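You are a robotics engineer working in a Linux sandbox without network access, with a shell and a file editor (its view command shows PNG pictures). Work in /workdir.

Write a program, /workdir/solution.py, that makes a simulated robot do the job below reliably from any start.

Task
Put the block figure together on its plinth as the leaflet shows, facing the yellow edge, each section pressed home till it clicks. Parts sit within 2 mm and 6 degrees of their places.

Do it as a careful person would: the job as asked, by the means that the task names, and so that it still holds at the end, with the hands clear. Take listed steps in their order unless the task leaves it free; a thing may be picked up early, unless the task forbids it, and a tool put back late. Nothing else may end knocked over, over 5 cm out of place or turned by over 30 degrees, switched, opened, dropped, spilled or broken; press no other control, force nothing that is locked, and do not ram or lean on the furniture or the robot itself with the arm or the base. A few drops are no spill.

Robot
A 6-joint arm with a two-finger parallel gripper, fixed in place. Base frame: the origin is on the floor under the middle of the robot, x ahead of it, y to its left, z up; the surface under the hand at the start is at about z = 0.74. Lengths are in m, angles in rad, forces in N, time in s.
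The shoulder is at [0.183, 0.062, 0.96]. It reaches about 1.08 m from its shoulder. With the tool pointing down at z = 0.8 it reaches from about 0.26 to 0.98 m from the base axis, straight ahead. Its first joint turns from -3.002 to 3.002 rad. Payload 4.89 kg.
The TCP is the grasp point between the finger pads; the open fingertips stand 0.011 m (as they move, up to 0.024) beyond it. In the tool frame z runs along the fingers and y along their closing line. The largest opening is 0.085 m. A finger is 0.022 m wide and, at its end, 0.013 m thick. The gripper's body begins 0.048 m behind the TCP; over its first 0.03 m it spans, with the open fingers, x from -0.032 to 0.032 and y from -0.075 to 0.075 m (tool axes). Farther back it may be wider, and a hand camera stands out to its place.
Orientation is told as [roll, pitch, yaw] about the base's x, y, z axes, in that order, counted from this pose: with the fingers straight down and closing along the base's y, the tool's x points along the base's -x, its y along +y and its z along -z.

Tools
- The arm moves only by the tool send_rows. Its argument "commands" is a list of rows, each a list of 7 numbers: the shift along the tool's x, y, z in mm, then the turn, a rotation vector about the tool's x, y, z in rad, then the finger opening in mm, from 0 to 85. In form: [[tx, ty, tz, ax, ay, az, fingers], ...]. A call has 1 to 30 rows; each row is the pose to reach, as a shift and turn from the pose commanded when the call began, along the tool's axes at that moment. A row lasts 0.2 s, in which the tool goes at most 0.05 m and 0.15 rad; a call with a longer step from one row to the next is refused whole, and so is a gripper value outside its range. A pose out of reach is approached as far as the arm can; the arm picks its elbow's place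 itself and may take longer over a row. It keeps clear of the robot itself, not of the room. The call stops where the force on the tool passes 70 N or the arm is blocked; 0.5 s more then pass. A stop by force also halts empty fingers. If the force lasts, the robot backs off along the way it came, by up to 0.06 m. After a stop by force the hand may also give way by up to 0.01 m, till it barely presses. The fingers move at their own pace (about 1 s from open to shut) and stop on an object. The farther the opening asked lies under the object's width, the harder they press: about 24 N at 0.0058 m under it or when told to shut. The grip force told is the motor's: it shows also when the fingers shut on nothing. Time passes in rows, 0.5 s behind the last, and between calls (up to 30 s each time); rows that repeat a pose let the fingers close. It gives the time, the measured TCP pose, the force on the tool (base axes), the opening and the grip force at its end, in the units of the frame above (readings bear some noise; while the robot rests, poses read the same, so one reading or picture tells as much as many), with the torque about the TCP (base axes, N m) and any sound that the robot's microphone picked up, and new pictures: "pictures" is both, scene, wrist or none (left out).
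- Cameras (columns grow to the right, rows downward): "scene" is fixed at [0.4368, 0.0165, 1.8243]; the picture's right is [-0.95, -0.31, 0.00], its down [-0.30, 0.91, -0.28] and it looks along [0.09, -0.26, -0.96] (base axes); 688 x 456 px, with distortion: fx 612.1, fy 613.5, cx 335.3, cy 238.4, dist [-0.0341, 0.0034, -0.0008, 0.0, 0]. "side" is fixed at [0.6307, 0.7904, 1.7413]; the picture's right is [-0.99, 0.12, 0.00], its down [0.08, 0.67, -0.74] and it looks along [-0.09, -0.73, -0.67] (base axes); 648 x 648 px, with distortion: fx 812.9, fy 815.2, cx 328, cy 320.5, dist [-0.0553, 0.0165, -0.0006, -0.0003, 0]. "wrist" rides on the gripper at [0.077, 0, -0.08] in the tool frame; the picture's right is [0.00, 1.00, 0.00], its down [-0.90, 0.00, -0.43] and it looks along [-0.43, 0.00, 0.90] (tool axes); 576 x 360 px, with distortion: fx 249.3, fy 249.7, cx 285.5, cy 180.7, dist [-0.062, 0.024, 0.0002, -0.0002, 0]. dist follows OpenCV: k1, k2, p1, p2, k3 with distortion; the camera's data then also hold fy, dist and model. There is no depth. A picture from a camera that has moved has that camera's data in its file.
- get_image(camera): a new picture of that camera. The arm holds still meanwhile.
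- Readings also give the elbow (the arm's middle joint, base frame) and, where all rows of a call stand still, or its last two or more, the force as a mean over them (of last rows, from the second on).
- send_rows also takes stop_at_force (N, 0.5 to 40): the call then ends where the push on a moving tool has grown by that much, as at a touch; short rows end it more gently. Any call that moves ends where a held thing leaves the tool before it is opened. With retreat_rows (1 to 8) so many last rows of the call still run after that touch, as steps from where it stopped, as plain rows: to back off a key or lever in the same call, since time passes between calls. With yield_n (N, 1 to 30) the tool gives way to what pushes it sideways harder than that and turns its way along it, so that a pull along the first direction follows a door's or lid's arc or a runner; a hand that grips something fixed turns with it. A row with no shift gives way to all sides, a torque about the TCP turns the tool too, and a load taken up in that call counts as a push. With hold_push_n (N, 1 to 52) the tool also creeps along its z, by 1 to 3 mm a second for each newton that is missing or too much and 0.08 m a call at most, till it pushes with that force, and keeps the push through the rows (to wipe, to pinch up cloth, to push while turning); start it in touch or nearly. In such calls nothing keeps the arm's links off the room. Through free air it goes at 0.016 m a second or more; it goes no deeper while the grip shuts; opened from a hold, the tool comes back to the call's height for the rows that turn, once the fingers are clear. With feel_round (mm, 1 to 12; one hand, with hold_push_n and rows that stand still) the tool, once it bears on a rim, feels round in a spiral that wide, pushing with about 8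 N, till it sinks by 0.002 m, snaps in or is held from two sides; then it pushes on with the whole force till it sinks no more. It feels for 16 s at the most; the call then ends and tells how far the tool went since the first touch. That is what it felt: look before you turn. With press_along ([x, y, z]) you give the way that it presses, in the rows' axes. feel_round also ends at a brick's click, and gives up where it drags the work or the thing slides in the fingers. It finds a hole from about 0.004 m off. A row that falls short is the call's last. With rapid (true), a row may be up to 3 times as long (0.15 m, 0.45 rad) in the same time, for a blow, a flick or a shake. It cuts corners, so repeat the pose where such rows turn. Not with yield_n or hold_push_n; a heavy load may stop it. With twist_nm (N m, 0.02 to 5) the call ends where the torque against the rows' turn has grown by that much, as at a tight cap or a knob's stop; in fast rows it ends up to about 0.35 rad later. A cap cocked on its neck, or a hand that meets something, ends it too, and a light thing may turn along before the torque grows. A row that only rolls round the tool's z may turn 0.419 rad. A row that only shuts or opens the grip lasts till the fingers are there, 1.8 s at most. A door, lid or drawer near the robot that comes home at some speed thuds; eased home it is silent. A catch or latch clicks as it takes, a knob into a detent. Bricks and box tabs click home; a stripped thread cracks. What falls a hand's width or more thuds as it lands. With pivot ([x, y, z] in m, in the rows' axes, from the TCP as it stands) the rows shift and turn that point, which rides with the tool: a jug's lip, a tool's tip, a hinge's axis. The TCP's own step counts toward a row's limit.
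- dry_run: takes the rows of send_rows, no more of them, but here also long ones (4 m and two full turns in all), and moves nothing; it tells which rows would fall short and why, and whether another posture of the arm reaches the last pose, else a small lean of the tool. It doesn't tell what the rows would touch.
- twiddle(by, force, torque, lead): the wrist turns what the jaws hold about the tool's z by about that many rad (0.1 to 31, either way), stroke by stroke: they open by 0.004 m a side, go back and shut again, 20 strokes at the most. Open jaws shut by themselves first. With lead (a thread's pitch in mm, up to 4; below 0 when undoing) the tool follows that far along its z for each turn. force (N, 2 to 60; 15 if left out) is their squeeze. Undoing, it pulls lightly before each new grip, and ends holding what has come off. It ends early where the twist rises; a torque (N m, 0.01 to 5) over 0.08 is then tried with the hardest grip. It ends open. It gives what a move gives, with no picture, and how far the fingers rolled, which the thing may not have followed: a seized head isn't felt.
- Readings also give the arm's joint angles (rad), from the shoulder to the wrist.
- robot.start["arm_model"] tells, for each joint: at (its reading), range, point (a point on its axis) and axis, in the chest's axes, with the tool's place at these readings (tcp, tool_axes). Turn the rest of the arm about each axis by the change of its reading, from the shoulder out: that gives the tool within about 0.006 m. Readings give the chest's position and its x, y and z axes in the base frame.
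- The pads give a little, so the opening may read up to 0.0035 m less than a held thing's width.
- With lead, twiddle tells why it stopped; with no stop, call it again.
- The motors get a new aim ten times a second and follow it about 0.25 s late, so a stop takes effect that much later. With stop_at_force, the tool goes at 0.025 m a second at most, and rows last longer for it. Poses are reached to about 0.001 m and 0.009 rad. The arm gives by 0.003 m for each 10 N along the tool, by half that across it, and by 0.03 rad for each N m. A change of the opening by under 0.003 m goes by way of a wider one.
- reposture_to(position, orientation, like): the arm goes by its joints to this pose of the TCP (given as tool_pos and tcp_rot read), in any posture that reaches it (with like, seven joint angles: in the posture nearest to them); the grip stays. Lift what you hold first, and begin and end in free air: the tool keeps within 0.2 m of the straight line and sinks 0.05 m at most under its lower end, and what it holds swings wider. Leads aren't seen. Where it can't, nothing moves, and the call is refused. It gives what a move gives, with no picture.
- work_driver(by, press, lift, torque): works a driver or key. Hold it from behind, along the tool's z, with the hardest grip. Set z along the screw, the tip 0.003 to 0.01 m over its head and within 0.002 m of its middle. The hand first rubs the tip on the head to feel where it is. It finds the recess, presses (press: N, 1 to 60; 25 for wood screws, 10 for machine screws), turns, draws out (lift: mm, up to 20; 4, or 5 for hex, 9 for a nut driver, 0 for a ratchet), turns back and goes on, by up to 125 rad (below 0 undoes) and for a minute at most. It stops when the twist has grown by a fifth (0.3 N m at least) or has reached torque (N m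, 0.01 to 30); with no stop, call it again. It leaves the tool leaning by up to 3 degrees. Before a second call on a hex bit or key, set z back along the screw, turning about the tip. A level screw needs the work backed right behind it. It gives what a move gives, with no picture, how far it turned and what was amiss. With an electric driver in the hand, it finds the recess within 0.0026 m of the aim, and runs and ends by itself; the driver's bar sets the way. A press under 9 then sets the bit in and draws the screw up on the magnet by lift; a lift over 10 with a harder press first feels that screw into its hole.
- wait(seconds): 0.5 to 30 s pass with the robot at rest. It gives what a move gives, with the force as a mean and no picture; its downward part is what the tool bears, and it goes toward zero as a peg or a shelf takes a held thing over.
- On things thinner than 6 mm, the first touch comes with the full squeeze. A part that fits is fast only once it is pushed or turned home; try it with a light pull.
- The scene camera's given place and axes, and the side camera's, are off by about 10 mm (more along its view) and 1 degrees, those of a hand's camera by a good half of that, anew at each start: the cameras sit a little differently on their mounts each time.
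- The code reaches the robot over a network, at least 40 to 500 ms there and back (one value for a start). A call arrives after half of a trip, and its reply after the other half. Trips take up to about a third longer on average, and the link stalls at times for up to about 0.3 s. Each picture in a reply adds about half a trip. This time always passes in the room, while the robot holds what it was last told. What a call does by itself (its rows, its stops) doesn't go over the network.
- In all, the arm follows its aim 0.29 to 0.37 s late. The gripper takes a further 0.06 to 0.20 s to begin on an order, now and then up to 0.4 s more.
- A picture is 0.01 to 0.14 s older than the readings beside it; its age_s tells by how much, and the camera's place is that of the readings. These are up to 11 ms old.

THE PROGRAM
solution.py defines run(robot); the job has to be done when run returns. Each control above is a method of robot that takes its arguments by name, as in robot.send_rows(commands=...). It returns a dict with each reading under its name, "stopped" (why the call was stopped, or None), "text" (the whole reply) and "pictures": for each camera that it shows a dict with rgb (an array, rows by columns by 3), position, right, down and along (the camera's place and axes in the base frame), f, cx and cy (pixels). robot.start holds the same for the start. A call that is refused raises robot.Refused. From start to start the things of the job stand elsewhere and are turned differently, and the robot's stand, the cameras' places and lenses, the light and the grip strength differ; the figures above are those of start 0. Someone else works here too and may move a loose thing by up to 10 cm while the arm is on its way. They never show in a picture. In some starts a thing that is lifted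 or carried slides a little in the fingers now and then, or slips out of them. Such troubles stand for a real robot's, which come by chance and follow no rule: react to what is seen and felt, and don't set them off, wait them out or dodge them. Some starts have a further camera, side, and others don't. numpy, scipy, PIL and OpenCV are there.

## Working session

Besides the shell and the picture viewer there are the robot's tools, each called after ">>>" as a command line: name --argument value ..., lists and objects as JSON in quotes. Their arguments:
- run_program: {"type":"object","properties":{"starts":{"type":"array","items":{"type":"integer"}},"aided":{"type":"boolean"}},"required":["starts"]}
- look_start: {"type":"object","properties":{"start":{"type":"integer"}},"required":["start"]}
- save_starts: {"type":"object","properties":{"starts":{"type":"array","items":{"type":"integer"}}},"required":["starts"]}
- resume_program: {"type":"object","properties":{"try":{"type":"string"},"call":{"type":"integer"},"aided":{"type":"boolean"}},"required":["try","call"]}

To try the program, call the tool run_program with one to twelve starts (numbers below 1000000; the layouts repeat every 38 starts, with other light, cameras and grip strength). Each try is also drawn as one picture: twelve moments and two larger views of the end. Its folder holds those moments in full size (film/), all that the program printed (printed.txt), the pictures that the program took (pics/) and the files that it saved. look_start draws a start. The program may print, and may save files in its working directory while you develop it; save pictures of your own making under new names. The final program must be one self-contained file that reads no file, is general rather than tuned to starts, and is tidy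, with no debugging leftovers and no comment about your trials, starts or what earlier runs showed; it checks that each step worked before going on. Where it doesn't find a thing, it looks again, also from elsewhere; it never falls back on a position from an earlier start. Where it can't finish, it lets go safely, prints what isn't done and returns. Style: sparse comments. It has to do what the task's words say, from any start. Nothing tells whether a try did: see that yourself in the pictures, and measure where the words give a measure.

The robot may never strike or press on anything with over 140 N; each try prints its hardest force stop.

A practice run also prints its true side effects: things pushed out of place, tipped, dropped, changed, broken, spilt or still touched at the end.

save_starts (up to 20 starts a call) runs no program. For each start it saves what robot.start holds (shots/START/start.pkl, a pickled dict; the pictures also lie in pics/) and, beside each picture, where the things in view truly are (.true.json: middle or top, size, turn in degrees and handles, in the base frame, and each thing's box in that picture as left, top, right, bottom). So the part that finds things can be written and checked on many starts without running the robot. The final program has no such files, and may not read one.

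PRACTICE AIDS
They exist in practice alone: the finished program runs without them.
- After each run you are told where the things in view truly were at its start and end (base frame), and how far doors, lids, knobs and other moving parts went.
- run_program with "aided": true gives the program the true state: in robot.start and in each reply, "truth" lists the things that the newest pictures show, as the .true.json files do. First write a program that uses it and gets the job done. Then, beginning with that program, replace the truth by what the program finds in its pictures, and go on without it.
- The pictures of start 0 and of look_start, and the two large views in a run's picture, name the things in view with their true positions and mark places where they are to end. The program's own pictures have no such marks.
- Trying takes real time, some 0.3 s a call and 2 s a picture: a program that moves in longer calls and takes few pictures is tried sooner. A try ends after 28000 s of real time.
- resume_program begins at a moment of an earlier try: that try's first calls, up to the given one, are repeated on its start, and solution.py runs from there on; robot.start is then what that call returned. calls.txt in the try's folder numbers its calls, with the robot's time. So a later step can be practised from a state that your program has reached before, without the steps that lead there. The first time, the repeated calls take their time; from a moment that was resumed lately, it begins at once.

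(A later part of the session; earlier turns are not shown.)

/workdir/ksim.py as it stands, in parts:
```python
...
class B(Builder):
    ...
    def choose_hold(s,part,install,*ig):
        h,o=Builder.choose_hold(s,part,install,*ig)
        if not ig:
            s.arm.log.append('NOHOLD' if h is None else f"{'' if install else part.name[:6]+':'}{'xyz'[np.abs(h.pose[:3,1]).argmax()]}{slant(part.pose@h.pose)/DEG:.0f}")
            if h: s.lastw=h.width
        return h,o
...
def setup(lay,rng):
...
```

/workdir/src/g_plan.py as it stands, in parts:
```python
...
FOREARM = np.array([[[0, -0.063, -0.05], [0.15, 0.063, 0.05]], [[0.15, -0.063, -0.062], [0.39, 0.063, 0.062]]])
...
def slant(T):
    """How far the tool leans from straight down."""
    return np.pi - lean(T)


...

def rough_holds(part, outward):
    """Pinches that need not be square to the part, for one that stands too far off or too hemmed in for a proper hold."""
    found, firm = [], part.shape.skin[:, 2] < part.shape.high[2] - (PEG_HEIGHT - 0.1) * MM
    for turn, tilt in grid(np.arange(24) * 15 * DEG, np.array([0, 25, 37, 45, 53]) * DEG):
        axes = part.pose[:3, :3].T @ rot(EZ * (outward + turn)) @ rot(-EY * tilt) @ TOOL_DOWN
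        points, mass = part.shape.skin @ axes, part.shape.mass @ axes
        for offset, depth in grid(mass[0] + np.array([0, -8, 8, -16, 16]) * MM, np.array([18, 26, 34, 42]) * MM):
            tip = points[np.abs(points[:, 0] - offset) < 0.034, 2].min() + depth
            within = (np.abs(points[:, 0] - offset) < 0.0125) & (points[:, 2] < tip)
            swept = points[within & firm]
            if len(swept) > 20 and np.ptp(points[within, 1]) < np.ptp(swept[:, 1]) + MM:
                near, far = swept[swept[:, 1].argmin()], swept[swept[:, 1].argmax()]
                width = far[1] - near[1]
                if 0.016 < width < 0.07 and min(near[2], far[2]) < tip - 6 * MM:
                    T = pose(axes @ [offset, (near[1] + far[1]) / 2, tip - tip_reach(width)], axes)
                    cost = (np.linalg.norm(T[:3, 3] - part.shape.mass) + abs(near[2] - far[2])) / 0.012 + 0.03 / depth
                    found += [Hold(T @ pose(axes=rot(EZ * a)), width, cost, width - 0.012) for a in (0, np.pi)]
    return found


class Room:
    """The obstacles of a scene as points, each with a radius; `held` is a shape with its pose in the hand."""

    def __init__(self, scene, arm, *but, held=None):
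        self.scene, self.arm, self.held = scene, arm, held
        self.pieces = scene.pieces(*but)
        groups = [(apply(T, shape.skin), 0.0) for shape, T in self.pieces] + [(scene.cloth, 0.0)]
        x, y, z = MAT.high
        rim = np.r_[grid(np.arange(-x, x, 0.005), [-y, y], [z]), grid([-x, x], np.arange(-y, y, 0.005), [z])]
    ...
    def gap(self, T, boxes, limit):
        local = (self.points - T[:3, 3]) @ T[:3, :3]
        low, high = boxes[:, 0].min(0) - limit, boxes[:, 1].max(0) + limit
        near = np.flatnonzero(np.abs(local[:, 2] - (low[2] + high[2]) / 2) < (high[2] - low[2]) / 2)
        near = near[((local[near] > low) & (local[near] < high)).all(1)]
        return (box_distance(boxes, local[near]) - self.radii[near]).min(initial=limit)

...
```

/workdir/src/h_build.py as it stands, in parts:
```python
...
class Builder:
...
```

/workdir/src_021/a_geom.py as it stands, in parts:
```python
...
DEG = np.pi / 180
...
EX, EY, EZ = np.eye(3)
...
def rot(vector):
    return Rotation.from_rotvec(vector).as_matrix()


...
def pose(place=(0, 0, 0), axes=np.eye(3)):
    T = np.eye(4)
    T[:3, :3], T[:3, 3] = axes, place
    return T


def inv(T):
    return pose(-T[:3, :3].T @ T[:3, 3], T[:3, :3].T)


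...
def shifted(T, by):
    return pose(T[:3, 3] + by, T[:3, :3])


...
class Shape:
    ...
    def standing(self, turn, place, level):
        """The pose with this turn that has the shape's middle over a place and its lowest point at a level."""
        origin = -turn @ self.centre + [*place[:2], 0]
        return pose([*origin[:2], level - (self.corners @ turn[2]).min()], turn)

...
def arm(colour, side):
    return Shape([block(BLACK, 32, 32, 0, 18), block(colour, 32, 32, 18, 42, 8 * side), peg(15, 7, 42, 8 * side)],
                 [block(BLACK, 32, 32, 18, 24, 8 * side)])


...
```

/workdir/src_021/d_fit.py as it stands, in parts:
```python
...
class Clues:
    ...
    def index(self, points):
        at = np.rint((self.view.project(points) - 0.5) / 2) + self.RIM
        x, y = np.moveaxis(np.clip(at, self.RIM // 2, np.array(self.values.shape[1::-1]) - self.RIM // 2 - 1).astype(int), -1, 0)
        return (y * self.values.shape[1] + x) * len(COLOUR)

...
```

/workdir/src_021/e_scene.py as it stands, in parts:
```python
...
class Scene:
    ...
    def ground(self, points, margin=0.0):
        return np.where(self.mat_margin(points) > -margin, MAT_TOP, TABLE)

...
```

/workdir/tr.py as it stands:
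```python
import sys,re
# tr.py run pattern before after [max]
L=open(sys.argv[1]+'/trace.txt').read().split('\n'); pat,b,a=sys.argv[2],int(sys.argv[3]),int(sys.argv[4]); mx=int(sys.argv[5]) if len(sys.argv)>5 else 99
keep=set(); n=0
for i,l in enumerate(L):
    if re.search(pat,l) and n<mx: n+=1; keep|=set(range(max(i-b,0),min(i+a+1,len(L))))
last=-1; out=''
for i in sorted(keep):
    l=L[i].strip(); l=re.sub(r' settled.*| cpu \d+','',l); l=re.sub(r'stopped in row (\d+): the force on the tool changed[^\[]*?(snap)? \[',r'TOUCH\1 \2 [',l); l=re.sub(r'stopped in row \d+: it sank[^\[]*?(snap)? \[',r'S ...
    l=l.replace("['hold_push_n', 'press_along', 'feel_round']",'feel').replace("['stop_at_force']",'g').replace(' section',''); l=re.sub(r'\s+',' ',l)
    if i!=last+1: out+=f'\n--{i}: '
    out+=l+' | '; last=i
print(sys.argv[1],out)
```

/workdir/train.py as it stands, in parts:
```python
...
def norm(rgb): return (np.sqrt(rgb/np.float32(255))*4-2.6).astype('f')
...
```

```bash
cd /workdir && cat > t14.py <<'EOF'
import sys
from ksim import *
import dev
old=open('src_021/g_plan.py').read(); i=old.index('def rough_holds'); j=old.index('class Room')
new_rough=dev.rough_holds
exec(old[i:j].replace('def rough_holds','def old_rough'),dev.__dict__)
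F=dev.FOREARM.copy()
for seed in map(int,sys.argv[1:]):
    rng=np.random.default_rng(seed); lay=seed%38; b=setup(lay,rng); sc=b.scene; parts=[p for s in sc.steps for p in s]
    ok=[p for p in parts if p.pose is not None]; far=max(ok,key=lambda p:np.linalg.norm(p.middle-b.arm.base)); part=far if seed%2 else ok[rng.integers(len(ok))]; k=parts.index(part)
    for p in parts[:k]: sc.loose.remove(p); sc.figure.riders.append((p.shape,p.goal))
    room=Room(sc,b.arm,part)
    for _ in range(300):
        c=part.middle+rot(EZ*rng.random()*6.3)@EX*rng.uniform(.06,.1)
        T=part.shape.standing(part.pose[:3,:3],c,float(sc.ground(c,.01)))
        if room.gap(shifted(T,EZ*.003),part.shape.boxes,.02)>.002 and (inv(sc.mat.pose)@T)[1,3]>-.19: break
    part.pose=T; out=[]
    for nm,r in (('new',new_rough),('old',dev.old_rough)):
        for fn,f in (('arm',F),('noarm',F*1e-3)):
            dev.rough_holds=r; dev.FOREARM=f
            h,o=Builder.choose_hold(b,part,False)
            out.append(f'{nm}/{fn}:'+('-' if h is None else f'w{h.width*1000:.0f} s{slant(part.pose@h.pose)/DEG:.0f} z{(part.pose@h.pose)[2,3]:.3f}'))
    print(seed,part.name,*out,flush=True)
EOF
export OPENBLAS_NUM_THREADS=1 MALLOC_TRIM_THRESHOLD_=1000000000 MALLOC_MMAP_THRESHOLD_=33554432 MALLOC_TOP_PAD_=67108864
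python3 t14.py 41 55 79 93 117 129 23 27 29 53 65 133 135 137
```

```text
41 red-sleeved arm new/arm:- new/noarm:w47 s53 z0.769 old/arm:- old/noarm:w47 s53 z0.769
55 brow section new/arm:- new/noarm:w48 s30 z0.767 old/arm:- old/noarm:w48 s30 z0.767
79 red-sleeved arm new/arm:- new/noarm:w32 s45 z0.769 old/arm:- old/noarm:w32 s45 z0.769
93 brow section new/arm:- new/noarm:w48 s37 z0.770 old/arm:- old/noarm:w48 s37 z0.770
117 red-sleeved arm new/arm:- new/noarm:w32 s45 z0.769 old/arm:- old/noarm:w32 s45 z0.769
129 brow section new/arm:- new/noarm:w55 s45 z0.774 old/arm:- old/noarm:w55 s45 z0.774
23 brow section new/arm:- new/noarm:- old/arm:- old/noarm:-
27 brow section new/arm:- new/noarm:- old/arm:- old/noarm:-
29 brow section new/arm:- new/noarm:- old/arm:- old/noarm:-
53 brow section new/arm:- new/noarm:w70 s45 z0.774 old/arm:- old/noarm:w70 s45 z0.774
65 brow section new/arm:- new/noarm:- old/arm:- old/noarm:-
133 red-sleeved arm new/arm:- new/noarm:w32 s45 z0.784 old/arm:- old/noarm:w32 s45 z0.784
135 belly section new/arm:- new/noarm:- old/arm:- old/noarm:-
137 brow section new/arm:- new/noarm:- old/arm:- old/noarm:-
```

```bash
cd /workdir && cat build.py && python3 build.py dev && python3 -c "import ast;ast.parse(open('solution.py').read())"
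```

```text
import glob,sys
s=''.join(open(f).read() for f in sorted(glob.glob('/workdir/src/[a-w]_*.py')))+open('/workdir/src/x_weights.py').read()
if len(sys.argv)>1: s+=open('/workdir/shim.py').read()
for f in sys.argv[2:]: s+=open(f).read()
open('/workdir/solution.py','w').write(s); compile(s,'solution.py','exec'); print(len(s))
239474
```

>>> run_program --starts '[175,179,174,170]' --aided true

```text
start 175: the program crashed; ended at 0 s after 0 calls; force stops 0; side effects: none; picture: runs/031_start175/film.png
truly, at the start (base frame, m): figure plinth middle [0.706, -0.282, 0.765], turned 138.0 degrees; white-booted leg middle [0.845, -0.114, 0.771], turned 177.0 degrees; red-booted leg middle [0.476, -0.436, 0.771], turned -105.0 degrees; hip section middle [0.631, -0.51, 0.762], turned 129.0 degrees; belly section middle [0.962, -0.152, 0.762], turned -139.0 degrees; chest section middle [0.858, -0.425, 0.765], turned -93.0 degrees; neck section middle [0.491, -0.557, 0.76], turned -137.0 degrees; snout section middle [0.685, -0.641, 0.762], turned 132.0 degrees; brow section middle [1.081, -0.238, 0.765], turned -158.0 degrees; little crown middle [1.016, -0.094, 0.752], turned -106.0 degrees; figure ear middle [0.815, -0.251, 0.76], turned 159.0 degrees; figure ear middle [0.664, -0.448, 0.76], turned 138.0 degrees; white-sleeved arm middle [0.584, -0.34, 0.774], turned 175.0 degrees; red-sleeved arm middle [0.88, -0.212, 0.774], turned 109.0 degrees; white figure hand middle [0.891, -0.293, 0.763], turned 82.0 degrees; red figure hand middle [0.52, -0.597, 0.76], turned -9.0 degrees
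truly, at the end (base frame, m): figure plinth middle [0.706, -0.282, 0.765], turned 138.0 degrees; white-booted leg middle [0.845, -0.114, 0.771], turned 177.0 degrees; red-booted leg middle [0.476, -0.436, 0.771], turned -105.0 degrees; hip section middle [0.631, -0.51, 0.762], turned 129.0 degrees; belly section middle [0.962, -0.152, 0.762], turned -139.0 degrees; chest section middle [0.858, -0.425, 0.765], turned -93.0 degrees; neck section middle [0.491, -0.557, 0.76], turned -137.0 degrees; snout section middle [0.685, -0.641, 0.762], turned 132.0 degrees; brow section middle [1.081, -0.238, 0.765], turned -158.0 degrees; little crown middle [1.016, -0.094, 0.752], turned -106.0 degrees; figure ear middle [0.815, -0.251, 0.76], turned 159.0 degrees; figure ear middle [0.664, -0.448, 0.76], turned 138.0 degrees; white-sleeved arm middle [0.584, -0.34, 0.774], turned 175.0 degrees; red-sleeved arm middle [0.88, -0.212, 0.774], turned 109.0 degrees; white figure hand middle [0.891, -0.293, 0.763], turned 82.0 degrees; red figure hand middle [0.52, -0.597, 0.76], turned -9.0 degrees
Traceback (most recent call last):
  File "solution.py", line 2957, in <module>
    for _n in 'add find_figure sight_figure pick install confirm set_down recover make_room search find_in inspect survey withdraw let_go'.split(): _wrap(Builder,_n)
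                                                                                                                                                    ~~~~~^^^^^^^^^^^^
  File "solution.py", line 2930, in _wrap
    f=getattr(cls,name)
AttributeError: type object 'Builder' has no attribute 'add'

start 179: the program crashed; ended at 0 s after 0 calls; force stops 0; side effects: none; picture: runs/031_start179/film.png
truly, at the start (base frame, m): figure plinth middle [0.701, -0.235, 0.765], turned 43.0 degrees; white-booted leg middle [0.906, -0.154, 0.771], turned 140.0 degrees; red-booted leg middle [0.454, -0.52, 0.77], turned 136.0 degrees; hip section middle [0.544, -0.487, 0.762], turned 139.0 degrees; belly section middle [0.987, -0.032, 0.754], turned -58.0 degrees; chest section middle [0.771, -0.359, 0.765], turned 65.0 degrees; neck section middle [0.596, -0.619, 0.762], turned -2.0 degrees; snout section middle [0.657, -0.527, 0.762], turned -48.0 degrees; brow section middle [1.025, -0.228, 0.765], turned -84.0 degrees; little crown middle [0.862, -0.416, 0.76], turned -56.0 degrees; figure ear middle [0.799, -0.517, 0.752], turned 32.0 degrees; figure ear middle [0.519, -0.295, 0.752], turned -72.0 degrees; white-sleeved arm middle [0.424, -0.446, 0.774], turned 97.0 degrees; red-sleeved arm middle [0.849, -0.261, 0.774], turned -69.0 degrees; white figure hand middle [0.545, -0.269, 0.755], turned 55.0 degrees; red figure hand middle [0.61, -0.312, 0.763], turned -134.0 degrees
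truly, at the end (base frame, m): figure plinth middle [0.701, -0.235, 0.765], turned 43.0 degrees; white-booted leg middle [0.906, -0.154, 0.771], turned 140.0 degrees; red-booted leg middle [0.454, -0.52, 0.77], turned 136.0 degrees; hip section middle [0.544, -0.487, 0.762], turned 139.0 degrees; belly section middle [0.987, -0.032, 0.754], turned -58.0 degrees; chest section middle [0.771, -0.359, 0.765], turned 65.0 degrees; neck section middle [0.596, -0.619, 0.762], turned -2.0 degrees; snout section middle [0.657, -0.527, 0.762], turned -48.0 degrees; brow section middle [1.025, -0.228, 0.765], turned -84.0 degrees; little crown middle [0.862, -0.416, 0.76], turned -56.0 degrees; figure ear middle [0.799, -0.517, 0.752], turned 32.0 degrees; figure ear middle [0.519, -0.295, 0.752], turned -72.0 degrees; white-sleeved arm middle [0.424, -0.446, 0.774], turned 97.0 degrees; red-sleeved arm middle [0.849, -0.261, 0.774], turned -69.0 degrees; white figure hand middle [0.545, -0.269, 0.755], turned 55.0 degrees; red figure hand middle [0.61, -0.312, 0.763], turned -134.0 degrees
Traceback (most recent call last):
  File "solution.py", line 2957, in <module>
    for _n in 'add find_figure sight_figure pick install confirm set_down recover make_room search find_in inspect survey withdraw let_go'.split(): _wrap(Builder,_n)
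                                                                                                                                                    ~~~~~^^^^^^^^^^^^
  File "solution.py", line 2930, in _wrap
    f=getattr(cls,name)
AttributeError: type object 'Builder' has no attribute 'add'

start 174: the program crashed; ended at 0 s after 0 calls; force stops 0; side effects: none; picture: runs/031_start174/film.png
truly, at the start (base frame, m): figure plinth middle [0.689, -0.296, 0.765], turned 119.0 degrees; white-booted leg middle [0.851, 0.021, 0.766], turned 88.0 degrees; red-booted leg middle [0.557, -0.411, 0.771], turned 131.0 degrees; hip section middle [0.472, -0.479, 0.762], turned 123.0 degrees; belly section middle [0.905, -0.148, 0.762], turned -138.0 degrees; chest section middle [0.803, -0.426, 0.765], turned -151.0 degrees; neck section middle [0.509, -0.318, 0.759], turned -118.0 degrees; snout section middle [0.555, -0.538, 0.762], turned 76.0 degrees; brow section middle [1.045, -0.285, 0.761], turned 145.0 degrees; little crown middle [0.71, -0.549, 0.76], turned -78.0 degrees; figure ear middle [0.973, -0.297, 0.76], turned -145.0 degrees; figure ear middle [0.598, -0.629, 0.76], turned -47.0 degrees; white-sleeved arm middle [0.64, -0.409, 0.774], turned -76.0 degrees; red-sleeved arm middle [0.905, -0.323, 0.774], turned -174.0 degrees; white figure hand middle [0.939, -0.015, 0.755], turned 142.0 degrees; red figure hand middle [0.783, -0.203, 0.763], turned 95.0 degrees
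truly, at the end (base frame, m): figure plinth middle [0.689, -0.296, 0.765], turned 119.0 degrees; white-booted leg middle [0.851, 0.021, 0.766], turned 88.0 degrees; red-booted leg middle [0.557, -0.411, 0.771], turned 131.0 degrees; hip section middle [0.472, -0.479, 0.762], turned 123.0 degrees; belly section middle [0.905, -0.148, 0.762], turned -138.0 degrees; chest section middle [0.803, -0.426, 0.765], turned -151.0 degrees; neck section middle [0.509, -0.318, 0.759], turned -118.0 degrees; snout section middle [0.555, -0.538, 0.762], turned 76.0 degrees; brow section middle [1.045, -0.285, 0.761], turned 145.0 degrees; little crown middle [0.71, -0.549, 0.76], turned -78.0 degrees; figure ear middle [0.973, -0.297, 0.76], turned -145.0 degrees; figure ear middle [0.598, -0.629, 0.76], turned -47.0 degrees; white-sleeved arm middle [0.64, -0.409, 0.774], turned -76.0 degrees; red-sleeved arm middle [0.905, -0.323, 0.774], turned -174.0 degrees; white figure hand middle [0.939, -0.015, 0.755], turned 142.0 degrees; red figure hand middle [0.783, -0.203, 0.763], turned 95.0 degrees
Traceback (most recent call last):
  File "solution.py", line 2957, in <module>
    for _n in 'add find_figure sight_figure pick install confirm set_down recover make_room search find_in inspect survey withdraw let_go'.split(): _wrap(Builder,_n)
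                                                                                                                                                    ~~~~~^^^^^^^^^^^^
  File "solution.py", line 2930, in _wrap
    f=getattr(cls,name)
AttributeError: type object 'Builder' has no attribute 'add'

start 170: the program crashed; ended at 0 s after 0 calls; force stops 0; side effects: none; picture: runs/031_start170/film.png
truly, at the start (base frame, m): figure plinth middle [0.576, -0.269, 0.765], turned -52.0 degrees; white-booted leg middle [0.979, -0.082, 0.763], turned 151.0 degrees; red-booted leg middle [0.397, -0.376, 0.771], turned -162.0 degrees; hip section middle [0.448, -0.519, 0.762], turned -2.0 degrees; belly section middle [0.863, -0.112, 0.762], turned 145.0 degrees; chest section middle [0.721, -0.396, 0.765], turned -141.0 degrees; neck section middle [0.52, -0.621, 0.762], turned 73.0 degrees; snout section middle [0.6, -0.493, 0.762], turned -15.0 degrees; brow section middle [0.81, -0.167, 0.765], turned 126.0 degrees; little crown middle [0.902, -0.281, 0.76], turned -7.0 degrees; figure ear middle [0.78, 0.019, 0.752], turned 77.0 degrees; figure ear middle [0.43, -0.306, 0.752], turned -64.0 degrees; white-sleeved arm middle [0.499, -0.349, 0.774], turned -133.0 degrees; red-sleeved arm middle [0.727, -0.291, 0.774], turned 46.0 degrees; white figure hand middle [0.973, -0.173, 0.759], turned -86.0 degrees; red figure hand middle [0.363, -0.435, 0.763], turned 177.0 degrees
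truly, at the end (base frame, m): figure plinth middle [0.576, -0.269, 0.765], turned -52.0 degrees; white-booted leg middle [0.979, -0.082, 0.763], turned 151.0 degrees; red-booted leg middle [0.397, -0.376, 0.771], turned -162.0 degrees; hip section middle [0.448, -0.519, 0.762], turned -2.0 degrees; belly section middle [0.863, -0.112, 0.762], turned 145.0 degrees; chest section middle [0.721, -0.396, 0.765], turned -141.0 degrees; neck section middle [0.52, -0.621, 0.762], turned 73.0 degrees; snout section middle [0.6, -0.493, 0.762], turned -15.0 degrees; brow section middle [0.81, -0.167, 0.765], turned 126.0 degrees; little crown middle [0.902, -0.281, 0.76], turned -7.0 degrees; figure ear middle [0.78, 0.019, 0.752], turned 77.0 degrees; figure ear middle [0.43, -0.306, 0.752], turned -64.0 degrees; white-sleeved arm middle [0.499, -0.349, 0.774], turned -133.0 degrees; red-sleeved arm middle [0.727, -0.291, 0.774], turned 46.0 degrees; white figure hand middle [0.973, -0.173, 0.759], turned -86.0 degrees; red figure hand middle [0.363, -0.435, 0.763], turned 177.0 degrees
Traceback (most recent call last):
  File "solution.py", line 2957, in <module>
    for _n in 'add find_figure sight_figure pick install confirm set_down recover make_room search find_in inspect survey withdraw let_go'.split(): _wrap(Builder,_n)
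                                                                                                                                                    ~~~~~^^^^^^^^^^^^
  File "solution.py", line 2930, in _wrap
    f=getattr(cls,name)
AttributeError: type object 'Builder' has no attribute 'add'
```

```bash
cd /workdir && sed -i "s/for _n in 'add find_figure/for _n in 'fit fetch find_figure/" shim.py && cat shim.py && python3 build.py dev && cd /tmp && python3 -c "import runpy; print(runpy.run_path('/workdir/solution.py')['run'])"
```

```text
# ---- development only
import pickle, time, traceback
_LOG=[]; _F=open('trace.txt','w'); _T0=time.process_time(); _depth=[0]; _truth=[None]
_NAMES={'left ear':'figure ear','right ear':'figure ear','white hand':'white figure hand','red hand':'red figure hand'}
def _p(*a): print('  '*_depth[0]+' '.join(str(x) for x in a),file=_F,flush=True)
def _err(name,shape,T):
    if _truth[0] is None or T is None: return ''
    c=[x for x in _truth[0] if x['name']==_NAMES.get(name,name)]
    if not c: return 'no truth'
    m=shape.middle(T)
    if shape is PLINTH: m=m-T[:3,1]*.0005
    x=min(c,key=lambda x:np.linalg.norm(x['centre']-m))
    yaw=min((wrap(np.arctan2((T@S)[1,0],(T@S)[0,0])-x['yaw']*DEG)/DEG for S in shape.twins),key=abs)
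    d=(m-x['centre'])/MM
    return f"{'!!' if np.linalg.norm(d)>3 or (abs(yaw)>5 and x['tilt']<45) or abs(lean(T)/DEG-x['tilt'])>5 else ''}err {d.round(1)} yaw {yaw:.1f} tilt {lean(T)/DEG:.1f}/{x['tilt']}"
class _Proxy:
    def __init__(s,r): s._r=r; s.start=r.start; s.Refused=r.Refused; s.b=None; _truth[0]=r.start.get('truth')
    def __getattr__(s,n): return getattr(s._r,n)
    def send_rows(s,**k):
        r=s._r.send_rows(**k); o={a:b for a,b in k.items() if a!='commands' and b}
        if 'stop_at_force' in o or 'hold_push_n' in o or r['stopped'] or r.get('heard'):
            _p('rows',len(k['commands']),list(o),'t',r['t'],str(r['stopped'])[:70],r.get('heard',''),r['ft_force'],'w',r['gripper_width'],r.get('the tool went since the first touch',''))
        if r['t']>_CAP: raise KeyboardInterrupt('cap')
        b=s.b
        if k.get('pictures'): _truth[0]=r.get('truth')
        if k.get('pictures')=='wrist':
            c=dict(r['pictures']['wrist']); st=r; tool=pose(r['tool_pos'],Rotation.from_euler('xyz',r['tcp_rot']).as_matrix()@TOOL_DOWN)
            c['rgb']=cv2.imencode('.png',c['rgb'])[1]
            c.update(tag=sys._getframe(5).f_code.co_name,tool_pos=st['tool_pos'],tcp_rot=st['tcp_rot'],gw=st['gripper_width'],truth=r.get('truth'),mount=b.mount.copy(),lens=b.lens,held=b.held and b.held.name,grasp=b.grasp,
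                     belief=[(p.name,tool@b.grasp if p is b.held else p.pose) for p in b.scene.loose]+[('figure plinth',b.scene.figure.pose)],done=len(b.scene.figure.riders),mat=b.scene.mat.pose,leaflet=b.scene.leaflet.pose)
            _LOG.append(c); _p('pic',len(_LOG)-1,'settled',((np.array(r['tool_pos'])-b.arm.state['tool_pos'])/MM).round(1))
        return r
_CAP=2200
def _wrap(cls,name,after=None):
    f=getattr(cls,name)
    def g(self,*a,**k):
        head=[getattr(x,'name','') for x in a[:1]]
        if cls is Builder: _p('>',name,*head,'t',self.arm.state['t'],'cpu',round(time.process_time()-_T0))
        _depth[0]+=1
        try:
            r=f(self,*a,**k)
            if after: after(self,r,*a,**k)
            return r
        except Trouble as e: _p('TROUBLE',e); raise
        finally: _depth[0]-=1
    setattr(cls,name,g)
def _explored(b,r):
    _p('mount',(b.mount[:3,3]/MM).round(1),(rotvec(b.mount)/DEG).round(2),'cloth',len(b.scene.cloth))
    for p in b.scene.loose: _p(p.name,p.pose is not None,_err(p.name,p.shape,p.pose))
def _hold(b,r,part,install,*ig):
    if r[0] is None: return _p('NO HOLD')
    T=part.pose@r[0].pose; _p('hold',(r[0].pose[:3,3]/MM).round(0),r[0].pose[:3,2].round(2),'cam',r[0].pose[:3,0].round(1),'w',round(r[0].width/MM),'open',round(r[1]/MM),'slant',round(slant(T)/DEG),'cost',round(r[0].cost,2))
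_wrap(Builder,'explore',_explored); _wrap(Builder,'choose_hold',_hold)
_wrap(Builder,'gauge',lambda b,r:_p('grasp',(b.grasp[:3,3]/MM).round(1),_err(b.held.name,b.held.shape,b.arm.tool@b.grasp)))
_wrap(Builder,'track_figure',lambda b,r,v,*a:_p(r,_err('figure plinth',PLINTH,b.scene.figure.pose)))
_travel=Builder.travel
def _tr(b,goal,*a):
    r=_travel(b,goal,*a)
    if not r: _p('NO WAY',goal[:3,3].round(3))
    return r
Builder.travel=_tr
for _n in 'fit fetch find_figure sight_figure pick install confirm set_down recover make_room search find_in inspect survey withdraw let_go'.split(): _wrap(Builder,_n)
_wrap(Scene,'seek',lambda s,r,body,*a,**k:_p('seek',getattr(body,'name','figure'),np.round(r,2),'flat' if body.slack is FLAT else 'free',_err(getattr(body,'name','figure plinth'),body.shape,body.pose)))
_wrap(Arm,'align',lambda a,r,goal:_p('align',((a.tool[:3,3]-goal[:3,3])/MM).round(1),round(angle_between(goal,a.tool),3),'t',a.state['t']))
_judge=judge
def judge(views,body,others=()):
    r=_judge(views,body,others)
    if sys._getframe(1).f_code.co_name!='seek': _p('judge',np.round(r,2))
    return r
_agree=Scene.agreement
def _ag(s,view,shape,T,others):
    r=_agree(s,view,shape,T,others)
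    if r<-.1 or sys._getframe(2).f_code.co_name=='agreement': _p('agreement',round(r,2),[p.name for p in s.loose if p.pose is T])
    return r
Scene.agreement=_ag
_fo=Imprint.follow
def _follow(s,view,grasp):
    g=_fo(s,view,grasp); _p('imprint',len(s.points),'moved',((g[:3,3]-grasp[:3,3])/MM).round(1),round(angle_between(g,grasp)/DEG,1),'like',None if s.pattern is None else round(float(s.sample(view,g[None])[0]@s.pattern),2),'KEPT' if g is grasp else ''); return g
Imprint.follow=_follow
import sys
_run=run; _init=Builder.__init__
def _i(s,robot): _init(s,robot); robot.b=s
Builder.__init__=_i
def run(robot):
    px=_Proxy(robot); t=time.time()
    try: _run(px)
    except KeyboardInterrupt: print('CAP')
    except Exception: traceback.print_exc(); _p(traceback.format_exc())
    pickle.dump(_LOG,open('log.pkl','wb')); print('t',px.b.arm.state['t'],'cpu',round(time.process_time()-_T0),'pics',len(_LOG))
239480
<function run at 0x7fe451b65300>
```

>>> run_program --starts '[175,179,174,170]' --aided true

```text
start 175: the program ran to its end; ended at 900 s after 377 calls; force stops 0; side effects: none; picture: runs/032_start175/film.png
truly, at the start (base frame, m): figure plinth middle [0.706, -0.282, 0.765], turned 138.0 degrees; white-booted leg middle [0.845, -0.114, 0.771], turned 177.0 degrees; red-booted leg middle [0.476, -0.436, 0.771], turned -105.0 degrees; hip section middle [0.631, -0.51, 0.762], turned 129.0 degrees; belly section middle [0.962, -0.152, 0.762], turned -139.0 degrees; chest section middle [0.858, -0.425, 0.765], turned -93.0 degrees; neck section middle [0.491, -0.557, 0.76], turned -137.0 degrees; snout section middle [0.685, -0.641, 0.762], turned 132.0 degrees; brow section middle [1.081, -0.238, 0.765], turned -158.0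 degrees; little crown middle [1.016, -0.094, 0.752], turned -106.0 degrees; figure ear middle [0.815, -0.251, 0.76], turned 159.0 degrees; figure ear middle [0.664, -0.448, 0.76], turned 138.0 degrees; white-sleeved arm middle [0.584, -0.34, 0.774], turned 175.0 degrees; red-sleeved arm middle [0.88, -0.212, 0.774], turned 109.0 degrees; white figure hand middle [0.891, -0.293, 0.763], turned 82.0 degrees; red figure hand middle [0.52, -0.597, 0.76], turned -9.0 degrees
truly, at the end (base frame, m): figure plinth middle [0.706, -0.282, 0.765], turned 138.0 degrees; white-booted leg middle [0.729, -0.292, 0.795], turned 138.0 degrees; red-booted leg middle [0.693, -0.26, 0.795], turned 138.0 degrees; hip section middle [0.706, -0.281, 0.822], turned 139.0 degrees; belly section middle [0.706, -0.281, 0.84], turned 139.0 degrees; chest section middle [0.706, -0.281, 0.861], turned 138.0 degrees; neck section middle [0.706, -0.281, 0.882], turned -42.0 degrees; snout section middle [0.709, -0.278, 0.9], turned 138.0 degrees; brow section middle [0.706, -0.281, 0.921], turned 138.0 degrees; little crown middle [0.706, -0.281, 0.941], turned -132.0 degrees; figure ear middle [0.733, -0.305, 0.941], turned -132.0 degrees; figure ear middle [0.679, -0.257, 0.941], turned 48.0 degrees; white-sleeved arm middle [0.757, -0.326, 0.894], turned 137.0 degrees; red-sleeved arm middle [0.655, -0.236, 0.894], turned 139.0 degrees; white figure hand middle [0.76, -0.329, 0.926], turned 138.0 degrees; red figure hand middle [0.652, -0.233, 0.925], turned -42.0 degrees
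Trying again with the white-booted leg: the white-booted leg is not where it was.
The figure is complete.
t 900.1 cpu 106 pics 103

start 179: the program ran to its end; ended at 1172 s after 550 calls; force stops 0; side effects: none; picture: runs/032_start179/film.png
truly, at the start (base frame, m): figure plinth middle [0.701, -0.235, 0.765], turned 43.0 degrees; white-booted leg middle [0.906, -0.154, 0.771], turned 140.0 degrees; red-booted leg middle [0.454, -0.52, 0.77], turned 136.0 degrees; hip section middle [0.544, -0.487, 0.762], turned 139.0 degrees; belly section middle [0.987, -0.032, 0.754], turned -58.0 degrees; chest section middle [0.771, -0.359, 0.765], turned 65.0 degrees; neck section middle [0.596, -0.619, 0.762], turned -2.0 degrees; snout section middle [0.657, -0.527, 0.762], turned -48.0 degrees; brow section middle [1.025, -0.228, 0.765], turned -84.0 degrees; little crown middle [0.862, -0.416, 0.76], turned -56.0 degrees; figure ear middle [0.799, -0.517, 0.752], turned 32.0 degrees; figure ear middle [0.519, -0.295, 0.752], turned -72.0 degrees; white-sleeved arm middle [0.424, -0.446, 0.774], turned 97.0 degrees; red-sleeved arm middle [0.849, -0.261, 0.774], turned -69.0 degrees; white figure hand middle [0.545, -0.269, 0.755], turned 55.0 degrees; red figure hand middle [0.61, -0.312, 0.763], turned -134.0 degrees
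truly, at the end (base frame, m): figure plinth middle [0.702, -0.235, 0.765], turned 43.0 degrees; white-booted leg middle [0.689, -0.257, 0.795], turned 43.0 degrees; red-booted leg middle [0.725, -0.224, 0.795], turned 43.0 degrees; hip section middle [0.702, -0.235, 0.822], turned 43.0 degrees; belly section middle [0.702, -0.235, 0.84], turned 43.0 degrees; chest section middle [0.702, -0.235, 0.861], turned 42.0 degrees; neck section middle [0.702, -0.235, 0.882], turned 43.0 degrees; snout section middle [0.704, -0.238, 0.9], turned 42.0 degrees; brow section middle [0.702, -0.235, 0.921], turned 42.0 degrees; little crown middle [0.702, -0.235, 0.941], turned -48.0 degrees; figure ear middle [0.675, -0.259, 0.941], turned 133.0 degrees; figure ear middle [0.728, -0.211, 0.941], turned 132.0 degrees; white-sleeved arm middle [0.651, -0.28, 0.894], turned 43.0 degrees; red-sleeved arm middle [0.752, -0.189, 0.894], turned 43.0 degrees; white figure hand middle [0.649, -0.283, 0.926], turned -138.0 degrees; red figure hand middle [0.755, -0.186, 0.925], turned 42.0 degrees
Trying again with the brow section: the carry was cut short.
Trying again with the red hand: the carry was cut short.
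The figure is complete.
t 1171.8 cpu 171 pics 147

start 174: the program ran to its end; ended at 916 s after 380 calls; force stops 0; side effects: none; picture: runs/032_start174/film.png
truly, at the start (base frame, m): figure plinth middle [0.689, -0.296, 0.765], turned 119.0 degrees; white-booted leg middle [0.851, 0.021, 0.766], turned 88.0 degrees; red-booted leg middle [0.557, -0.411, 0.771], turned 131.0 degrees; hip section middle [0.472, -0.479, 0.762], turned 123.0 degrees; belly section middle [0.905, -0.148, 0.762], turned -138.0 degrees; chest section middle [0.803, -0.426, 0.765], turned -151.0 degrees; neck section middle [0.509, -0.318, 0.759], turned -118.0 degrees; snout section middle [0.555, -0.538, 0.762], turned 76.0 degrees; brow section middle [1.045, -0.285, 0.761], turned 145.0 degrees; little crown middle [0.71, -0.549, 0.76], turned -78.0 degrees; figure ear middle [0.973, -0.297, 0.76], turned -145.0 degrees; figure ear middle [0.598, -0.629, 0.76], turned -47.0 degrees; white-sleeved arm middle [0.64, -0.409, 0.774], turned -76.0 degrees; red-sleeved arm middle [0.905, -0.323, 0.774], turned -174.0 degrees; white figure hand middle [0.939, -0.015, 0.755], turned 142.0 degrees; red figure hand middle [0.783, -0.203, 0.763], turned 95.0 degrees
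truly, at the end (base frame, m): figure plinth middle [0.689, -0.295, 0.765], turned 119.0 degrees; white-booted leg middle [0.707, -0.312, 0.795], turned 120.0 degrees; red-booted leg middle [0.684, -0.27, 0.795], turned 119.0 degrees; hip section middle [0.689, -0.295, 0.822], turned 120.0 degrees; belly section middle [0.689, -0.295, 0.84], turned 119.0 degrees; chest section middle [0.689, -0.295, 0.861], turned 118.0 degrees; neck section middle [0.689, -0.295, 0.882], turned -62.0 degrees; snout section middle [0.692, -0.293, 0.9], turned 118.0 degrees; brow section middle [0.689, -0.295, 0.921], turned 118.0 degrees; little crown middle [0.689, -0.295, 0.941], turned -152.0 degrees; figure ear middle [0.672, -0.263, 0.941], turned -152.0 degrees; figure ear middle [0.705, -0.327, 0.941], turned 28.0 degrees; white-sleeved arm middle [0.721, -0.355, 0.894], turned 119.0 degrees; red-sleeved arm middle [0.657, -0.235, 0.894], turned 118.0 degrees; white figure hand middle [0.722, -0.358, 0.926], turned 118.0 degrees; red figure hand middle [0.655, -0.231, 0.925], turned 118.0 degrees
Trying again with the hip section: the fingers did not get the hip section.
Trying again with the hip section: the hip section is not where it was.
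The figure is complete.
t 915.9 cpu 138 pics 103

start 170: the program ran to its end; ended at 1081 s after 478 calls; force stops 0; side effects: fig ear on the floor; picture: runs/032_start170/film.png
truly, at the start (base frame, m): figure plinth middle [0.576, -0.269, 0.765], turned -52.0 degrees; white-booted leg middle [0.979, -0.082, 0.763], turned 151.0 degrees; red-booted leg middle [0.397, -0.376, 0.771], turned -162.0 degrees; hip section middle [0.448, -0.519, 0.762], turned -2.0 degrees; belly section middle [0.863, -0.112, 0.762], turned 145.0 degrees; chest section middle [0.721, -0.396, 0.765], turned -141.0 degrees; neck section middle [0.52, -0.621, 0.762], turned 73.0 degrees; snout section middle [0.6, -0.493, 0.762], turned -15.0 degrees; brow section middle [0.81, -0.167, 0.765], turned 126.0 degrees; little crown middle [0.902, -0.281, 0.76], turned -7.0 degrees; figure ear middle [0.78, 0.019, 0.752], turned 77.0 degrees; figure ear middle [0.43, -0.306, 0.752], turned -64.0 degrees; white-sleeved arm middle [0.499, -0.349, 0.774], turned -133.0 degrees; red-sleeved arm middle [0.727, -0.291, 0.774], turned 46.0 degrees; white figure hand middle [0.973, -0.173, 0.759], turned -86.0 degrees; red figure hand middle [0.363, -0.435, 0.763], turned 177.0 degrees
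truly, at the end (base frame, m): figure plinth middle [0.576, -0.269, 0.765], turned -52.0 degrees; white-booted leg middle [0.555, -0.255, 0.795], turned -52.0 degrees; red-booted leg middle [0.584, -0.293, 0.795], turned -52.0 degrees; hip section middle [0.576, -0.269, 0.822], turned -52.0 degrees; belly section middle [0.576, -0.269, 0.84], turned 128.0 degrees; chest section middle [0.576, -0.269, 0.861], turned -52.0 degrees; neck section middle [0.576, -0.269, 0.882], turned 128.0 degrees; snout section middle [0.572, -0.272, 0.9], turned -52.0 degrees; brow section middle [0.576, -0.269, 0.921], turned -52.0 degrees; little crown middle [0.902, -0.281, 0.76], turned -7.0 degrees; figure ear middle [0.484, -0.069, 0.012], turned -40.0 degrees; figure ear middle [0.553, -0.241, 0.941], turned -142.0 degrees; white-sleeved arm middle [0.499, -0.349, 0.774], turned -133.0 degrees; red-sleeved arm middle [0.727, -0.291, 0.774], turned 46.0 degrees; white figure hand middle [0.973, -0.173, 0.759], turned -86.0 degrees; red figure hand middle [0.363, -0.435, 0.763], turned 177.0 degrees
Trying again with the brow section: the carry was cut short.
Trying again with the brow section: the brow section has moved.
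Trying again with the left ear: the carry was cut short.
Trying again with the left ear: the fingers did not get the left ear.
Stopped: the right ear could not be found
Not fitted: right ear, little crown, white-sleeved arm, red-sleeved arm, white hand, red hand
t 1080.9 cpu 374 pics 171
```

```bash
cd /workdir && grep -n "> fit\|> fetch\|TROUBLE" runs/032_start170/trace.txt | head -40; python3 tr.py runs/032_start170 "fit left ear" 0 120 | cut -c1-190 | head -150
```

```text
82:> fit white-booted leg t 46.1 cpu 46
123:> fit red-booted leg t 121.8 cpu 50
161:> fit hip section t 159.7 cpu 53
199:> fit belly section t 198.5 cpu 56
238:> fit chest section t 238.8 cpu 59
289:> fit neck section t 288.6 cpu 64
329:> fit snout section t 330.9 cpu 67
368:> fit brow section t 369.6 cpu 70
388:      TROUBLE the carry was cut short
389:    TROUBLE the carry was cut short
390:  TROUBLE the carry was cut short
397:> fit brow section t 401.7 cpu 73
408:    TROUBLE the brow section has moved
409:  TROUBLE the brow section has moved
416:> fit brow section t 418.3 cpu 75
455:> fit left ear t 460.4 cpu 79
475:      TROUBLE the carry was cut short
476:    TROUBLE the carry was cut short
477:  TROUBLE the carry was cut short
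536:> fit left ear t 597.5 cpu 99
587:> fit left ear t 670.3 cpu 108
627:      TROUBLE the fingers did not get the left ear
628:    TROUBLE the fingers did not get the left ear
629:  TROUBLE the fingers did not get the left ear
631:> fit left ear t 802.4 cpu 318
runs/032_start170 
--454: > fit left ear t 460.4 | > pick left ear t 460.4 | > inspect left ear t 460.4 | pic 63 | seek left ear [0.71 0.71] flat err [-0.2 0.1 0. ] yaw 0.7 tilt 0.0/0 | > choose_hold left ear 
```

View /workdir/runs/032_start170/film.png

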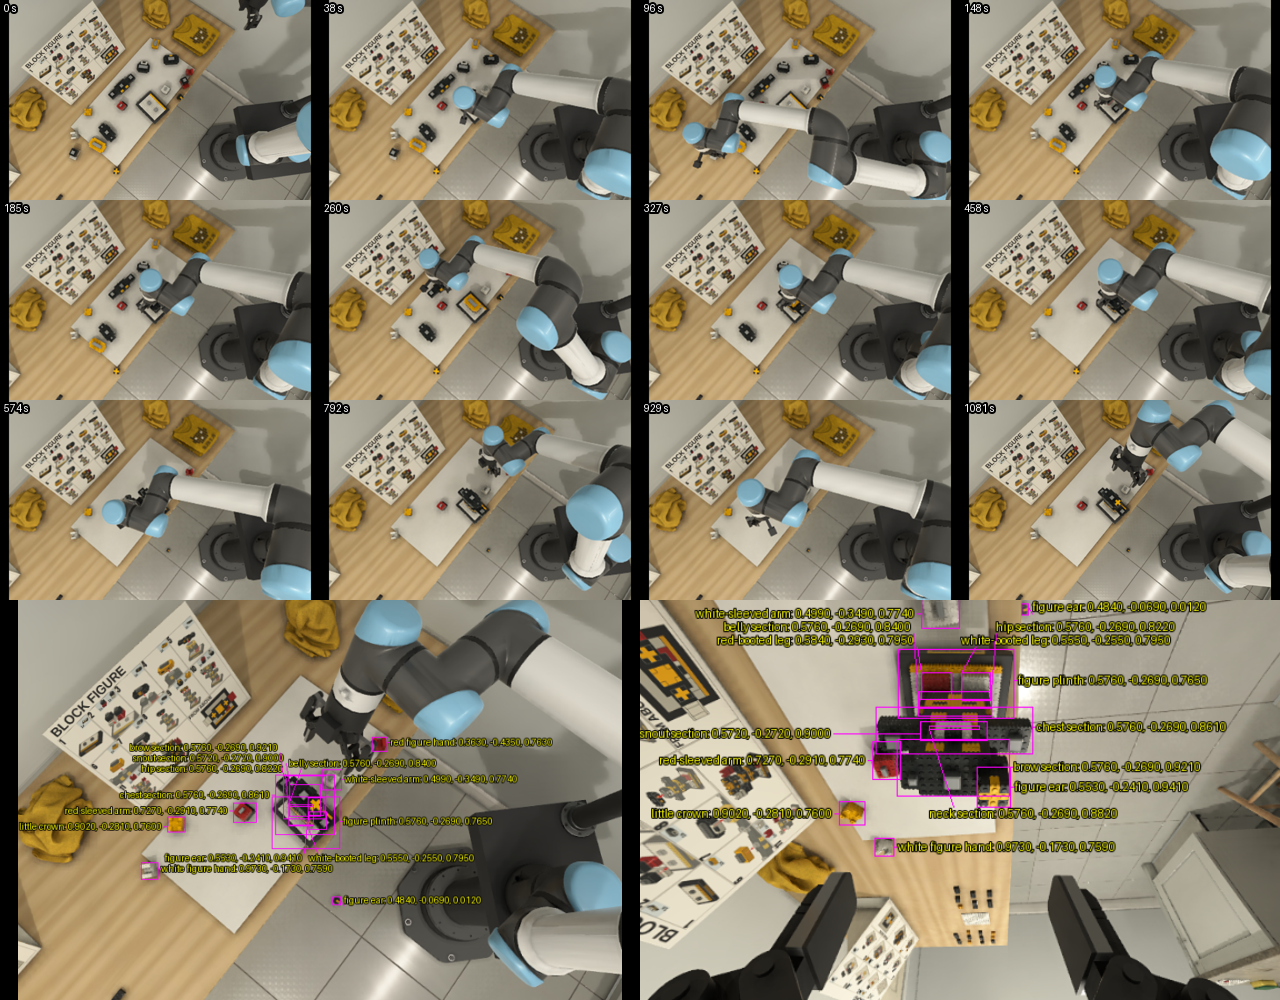

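```bash
cd /workdir && sed -n '455,492p;536,545p;587,660p' runs/032_start170/trace.txt | cut -c1-200; grep -n "" runs/032_start170/calls.txt | awk -F: '$1>200 && $1<225' | cut -c1-220
```

```text
> fit left ear t 460.4 cpu 79
  > pick left ear t 460.4 cpu 79
    > inspect left ear t 460.4 cpu 79
      pic 63 settled [ 0.  -0.1  0. ]
        seek left ear [0.71 0.71] flat err [-0.2  0.1  0. ] yaw 0.7 tilt 0.0/0
    > choose_hold left ear t 465.1 cpu 79
      hold [ 0.  0. 31.] [ 0.  0. -1.] cam [-1.  0.  0.] w 24 open 38 slant 0 cost 0.62
    pic 64 settled [ 0.1 -0.1  0.1]
    judge [0.76 0.85]
    judge [0.76 0.85]
      rows 1 ['stop_at_force'] t 470.3 None  [-0.2, -0.6, 0.0] w 0.0381 
      rows 1 ['stop_at_force'] t 471.3 None  [1.5, -0.2, 0.4] w 0.0381 
      rows 1 ['stop_at_force'] t 472.2 None  [-0.3, -0.3, 0.2] w 0.0381 
      align [-0.7 -0.1 -0. ] 0.009 t 472.2
    rows 13 ['stop_at_force'] t 475.6 None  [-0.5, -0.3, 0.3] w 0.0381 
    pic 65 settled [0. 0. 0.]
    rows 6 ['stop_at_force'] t 480.3 None  [-0.5, 0.2, 0.0] w 0.0239 
  > install left ear t 480.3 cpu 80
    > sight_figure  t 480.3 cpu 80
      rows 30 [] t 487.6 stopped in row 30: the held thing left the tool; the commanded pose is thud, thud [-1.2, 0.4, 0.7] w 0.0002 
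      TROUBLE the carry was cut short
    TROUBLE the carry was cut short
  TROUBLE the carry was cut short
> recover t 487.6 cpu 80
> search left ear t 487.6 cpu 80
  rows 6 ['stop_at_force'] t 489.5 None  [0.4, -0.3, -0.1] w 0.0002 
  pic 66 settled [ 0.   0.  -0.2]
  pic 67 settled [0. 0. 0.]
  > find_in left ear t 495.7 cpu 81
      seek left ear [0. 0.] flat 
    pic 68 settled [ 0.   0.  -0.1]
    pic 69 settled [0. 0. 0.]
      seek left ear [0. 0.] flat 
  > survey  t 503.7 cpu 82
    pic 70 settled [ 0.   0.  -0.3]
    pic 71 settled [ 0.  -0.1  0.1]
    pic 72 settled [0.  0.1 0.1]
    pic 73 settled [ 0.1  0.2 -0.2]
> fit left ear t 597.5 cpu 99
  > pick left ear t 597.5 cpu 99
    > inspect left ear t 597.5 cpu 99
      pic 92 settled [-0.1  0.1  0. ]
        seek left ear [0.69 0.69] flat err [0.  0.3 0. ] yaw 11.7 tilt 90.0/90
    > choose_hold left ear t 601.0 cpu 100
      hold [ 0. 19. 17.] [ 0.   -0.97 -0.26] cam [ 0.  -0.3  1. ] w 24 open 38 slant 15 cost 0.96
    pic 93 settled [ 0.  -0.1  0. ]
    judge [0.76 0.88]
    judge [0.76 0.88]
> fit left ear t 670.3 cpu 108
  > pick left ear t 670.3 cpu 108
    > inspect left ear t 670.3 cpu 108
      pic 107 settled [0.  0.  0.1]
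        seek left ear [0.66 0.66] flat err [0.7 0.7 0. ] yaw 3.8 tilt 0.0/0
    > choose_hold left ear t 674.5 cpu 109
      NO HOLD
  > make_room left ear t 674.5 cpu 153
    > choose_hold left ear t 674.5 cpu 153
      hold [ 0.  0. 28.] [ 0.  0. -1.] cam [1. 0. 0.] w 24 open 38 slant 0 cost 0.5
    > choose_hold left ear t 674.5 cpu 153
      NO HOLD
    > choose_hold left ear t 674.5 cpu 191
      NO HOLD
    > pick right ear t 674.5 cpu 228
      > inspect right ear t 674.5 cpu 228
        pic 108 settled [0.  0.  0.2]
          seek right ear [0.57 0.57] flat err [0.2 0.6 0. ] yaw 0.6 tilt 0.0/0
        pic 109 settled [-0.1  0.   0.1]
          seek right ear [0.71 0.71] flat err [-0.2  0.6  0. ] yaw 0.8 tilt 0.0/0
      > choose_hold right ear t 712.3 cpu 229
        NO HOLD
    > pick left ear t 712.3 cpu 271
      > inspect left ear t 712.3 cpu 271
        pic 110 settled [-0.1  0.   0. ]
          seek left ear [0.6 0.6] flat err [0.5 0.6 0. ] yaw 2.9 tilt 0.0/0
        pic 111 settled [0.  0.  0.1]
          seek left ear [0.58 0.58] flat err [0.5 0.6 0. ] yaw 2.9 tilt 0.0/0
        pic 112 settled [0. 0. 0.]
          seek left ear [0.69 0.69] flat err [ 0.3  0.8 -0. ] yaw 1.2 tilt 0.0/0
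      > choose_hold left ear t 754.8 cpu 273
        hold [ -8. -14.  30.] [ 0.  0. -1.] cam [0.6 0.8 0. ] w 27 open 41 slant 0 cost 3.72
      pic 113 settled [ 0.   0.  -0.1]
      judge [0. 0.]
        rows 1 ['stop_at_force'] t 792.0 None  [0.2, 0.3, -0.2] w 0.0414 
        rows 1 ['stop_at_force'] t 792.9 None  [0.4, 0.5, 0.2] w 0.0414 
        rows 1 ['stop_at_force'] t 793.9 None  [-0.9, -1.1, 0.7] w 0.0414 
        align [-0.2  0.3 -0.2] 0.009 t 793.9
      rows 13 ['stop_at_force'] t 797.2 None  [-0.1, -0.5, 0.1] w 0.0414 
      > let_go  t 799.1 cpu 318
      TROUBLE the fingers did not get the left ear
    TROUBLE the fingers did not get the left ear
  TROUBLE the fingers did not get the left ear
> recover t 802.4 cpu 318
> fit left ear t 802.4 cpu 318
  > pick left ear t 802.4 cpu 318
    > inspect left ear t 802.4 cpu 318
      pic 114 settled [0.1 0.  0.1]
      agreement -0.76 ['left ear']
      agreement -0.49 ['right ear']
        seek left ear [0.74 0.74] flat err [0.4 0.5 0. ] yaw -0.4 tilt 0.0/0
    > choose_hold left ear t 806.5 cpu 319
      hold [ 0. 16. 28.] [ 0.  0. -1.] cam [-0.  1.  0.] w 24 open 38 slant 0 cost 2.75
    pic 115 settled [ 0.1 -0.1  0. ]
    agreement -0.72 ['right ear']
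    judge [0.8  0.66]
    judge [0.8  0.87]
      rows 2 ['stop_at_force'] t 815.2 None  [0.3, -0.9, 0.5] w 0.0381 
      rows 1 ['stop_at_force'] t 816.1 None  [-0.1, -0.6, 0.5] w 0.0381 
      rows 1 ['stop_at_force'] t 817.2 None  [0.3, -0.9, 0.3] w 0.0381 
      align [ 0.5 -0.1  0.8] 0.01 t 817.2
    rows 13 ['stop_at_force'] t 820.6 None  [-0.5, -0.9, 0.6] w 0.0381 
    pic 116 settled [0. 0. 0.]
    rows 6 ['stop_at_force'] t 826.2 None  [0.5, -0.2, -0.1] w 0.0239 
  > install left ear t 826.2 cpu 323
    > sight_figure  t 826.2 cpu 323
      > gauge t 833.2 cpu 324
        pic 117 settled [-0.1 -0.1 -0.2]
        agreement -1.0 ['right ear']
        imprint 615 moved [ 0.2 -0.  -0.3] 0.6 like 0.88 
        grasp [-15.8  -0.   27.2] err [-0.8  0.2 -0.3] yaw -0.2 tilt 0.6/1
      > track_figure  t 834.2 cpu 325
        judge [0.66 0.25]
        True err [-1.2 -0.2 -0.1] yaw -0.0 tilt 0.2/0
201:201 418.3 s send_rows
202:202 421.4 s send_rows
203:203 422.3 s send_rows
204:204 425.9 s send_rows
205:205 426.9 s send_rows
206:206 428.4 s send_rows
207:207 429.3 s send_rows
208:208 430.3 s send_rows
209:209 433.6 s send_rows
210:210 435.8 s send_rows
211:211 436.7 s send_rows
212:212 439.0 s send_rows
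213:213 446.2 s send_rows
214:214 447.3 s send_rows
215:215 448.3 s send_rows
216:216 450.4 s send_rows
217:217 451.5 s send_rows
218:218 452.5 s send_rows
219:219 453.4 s send_rows
220:220 455.9 s send_rows
221:221 457.9 s send_rows
222:222 459.4 s send_rows
223:223 460.4 s send_rows
224:224 464.1 s send_rows
```

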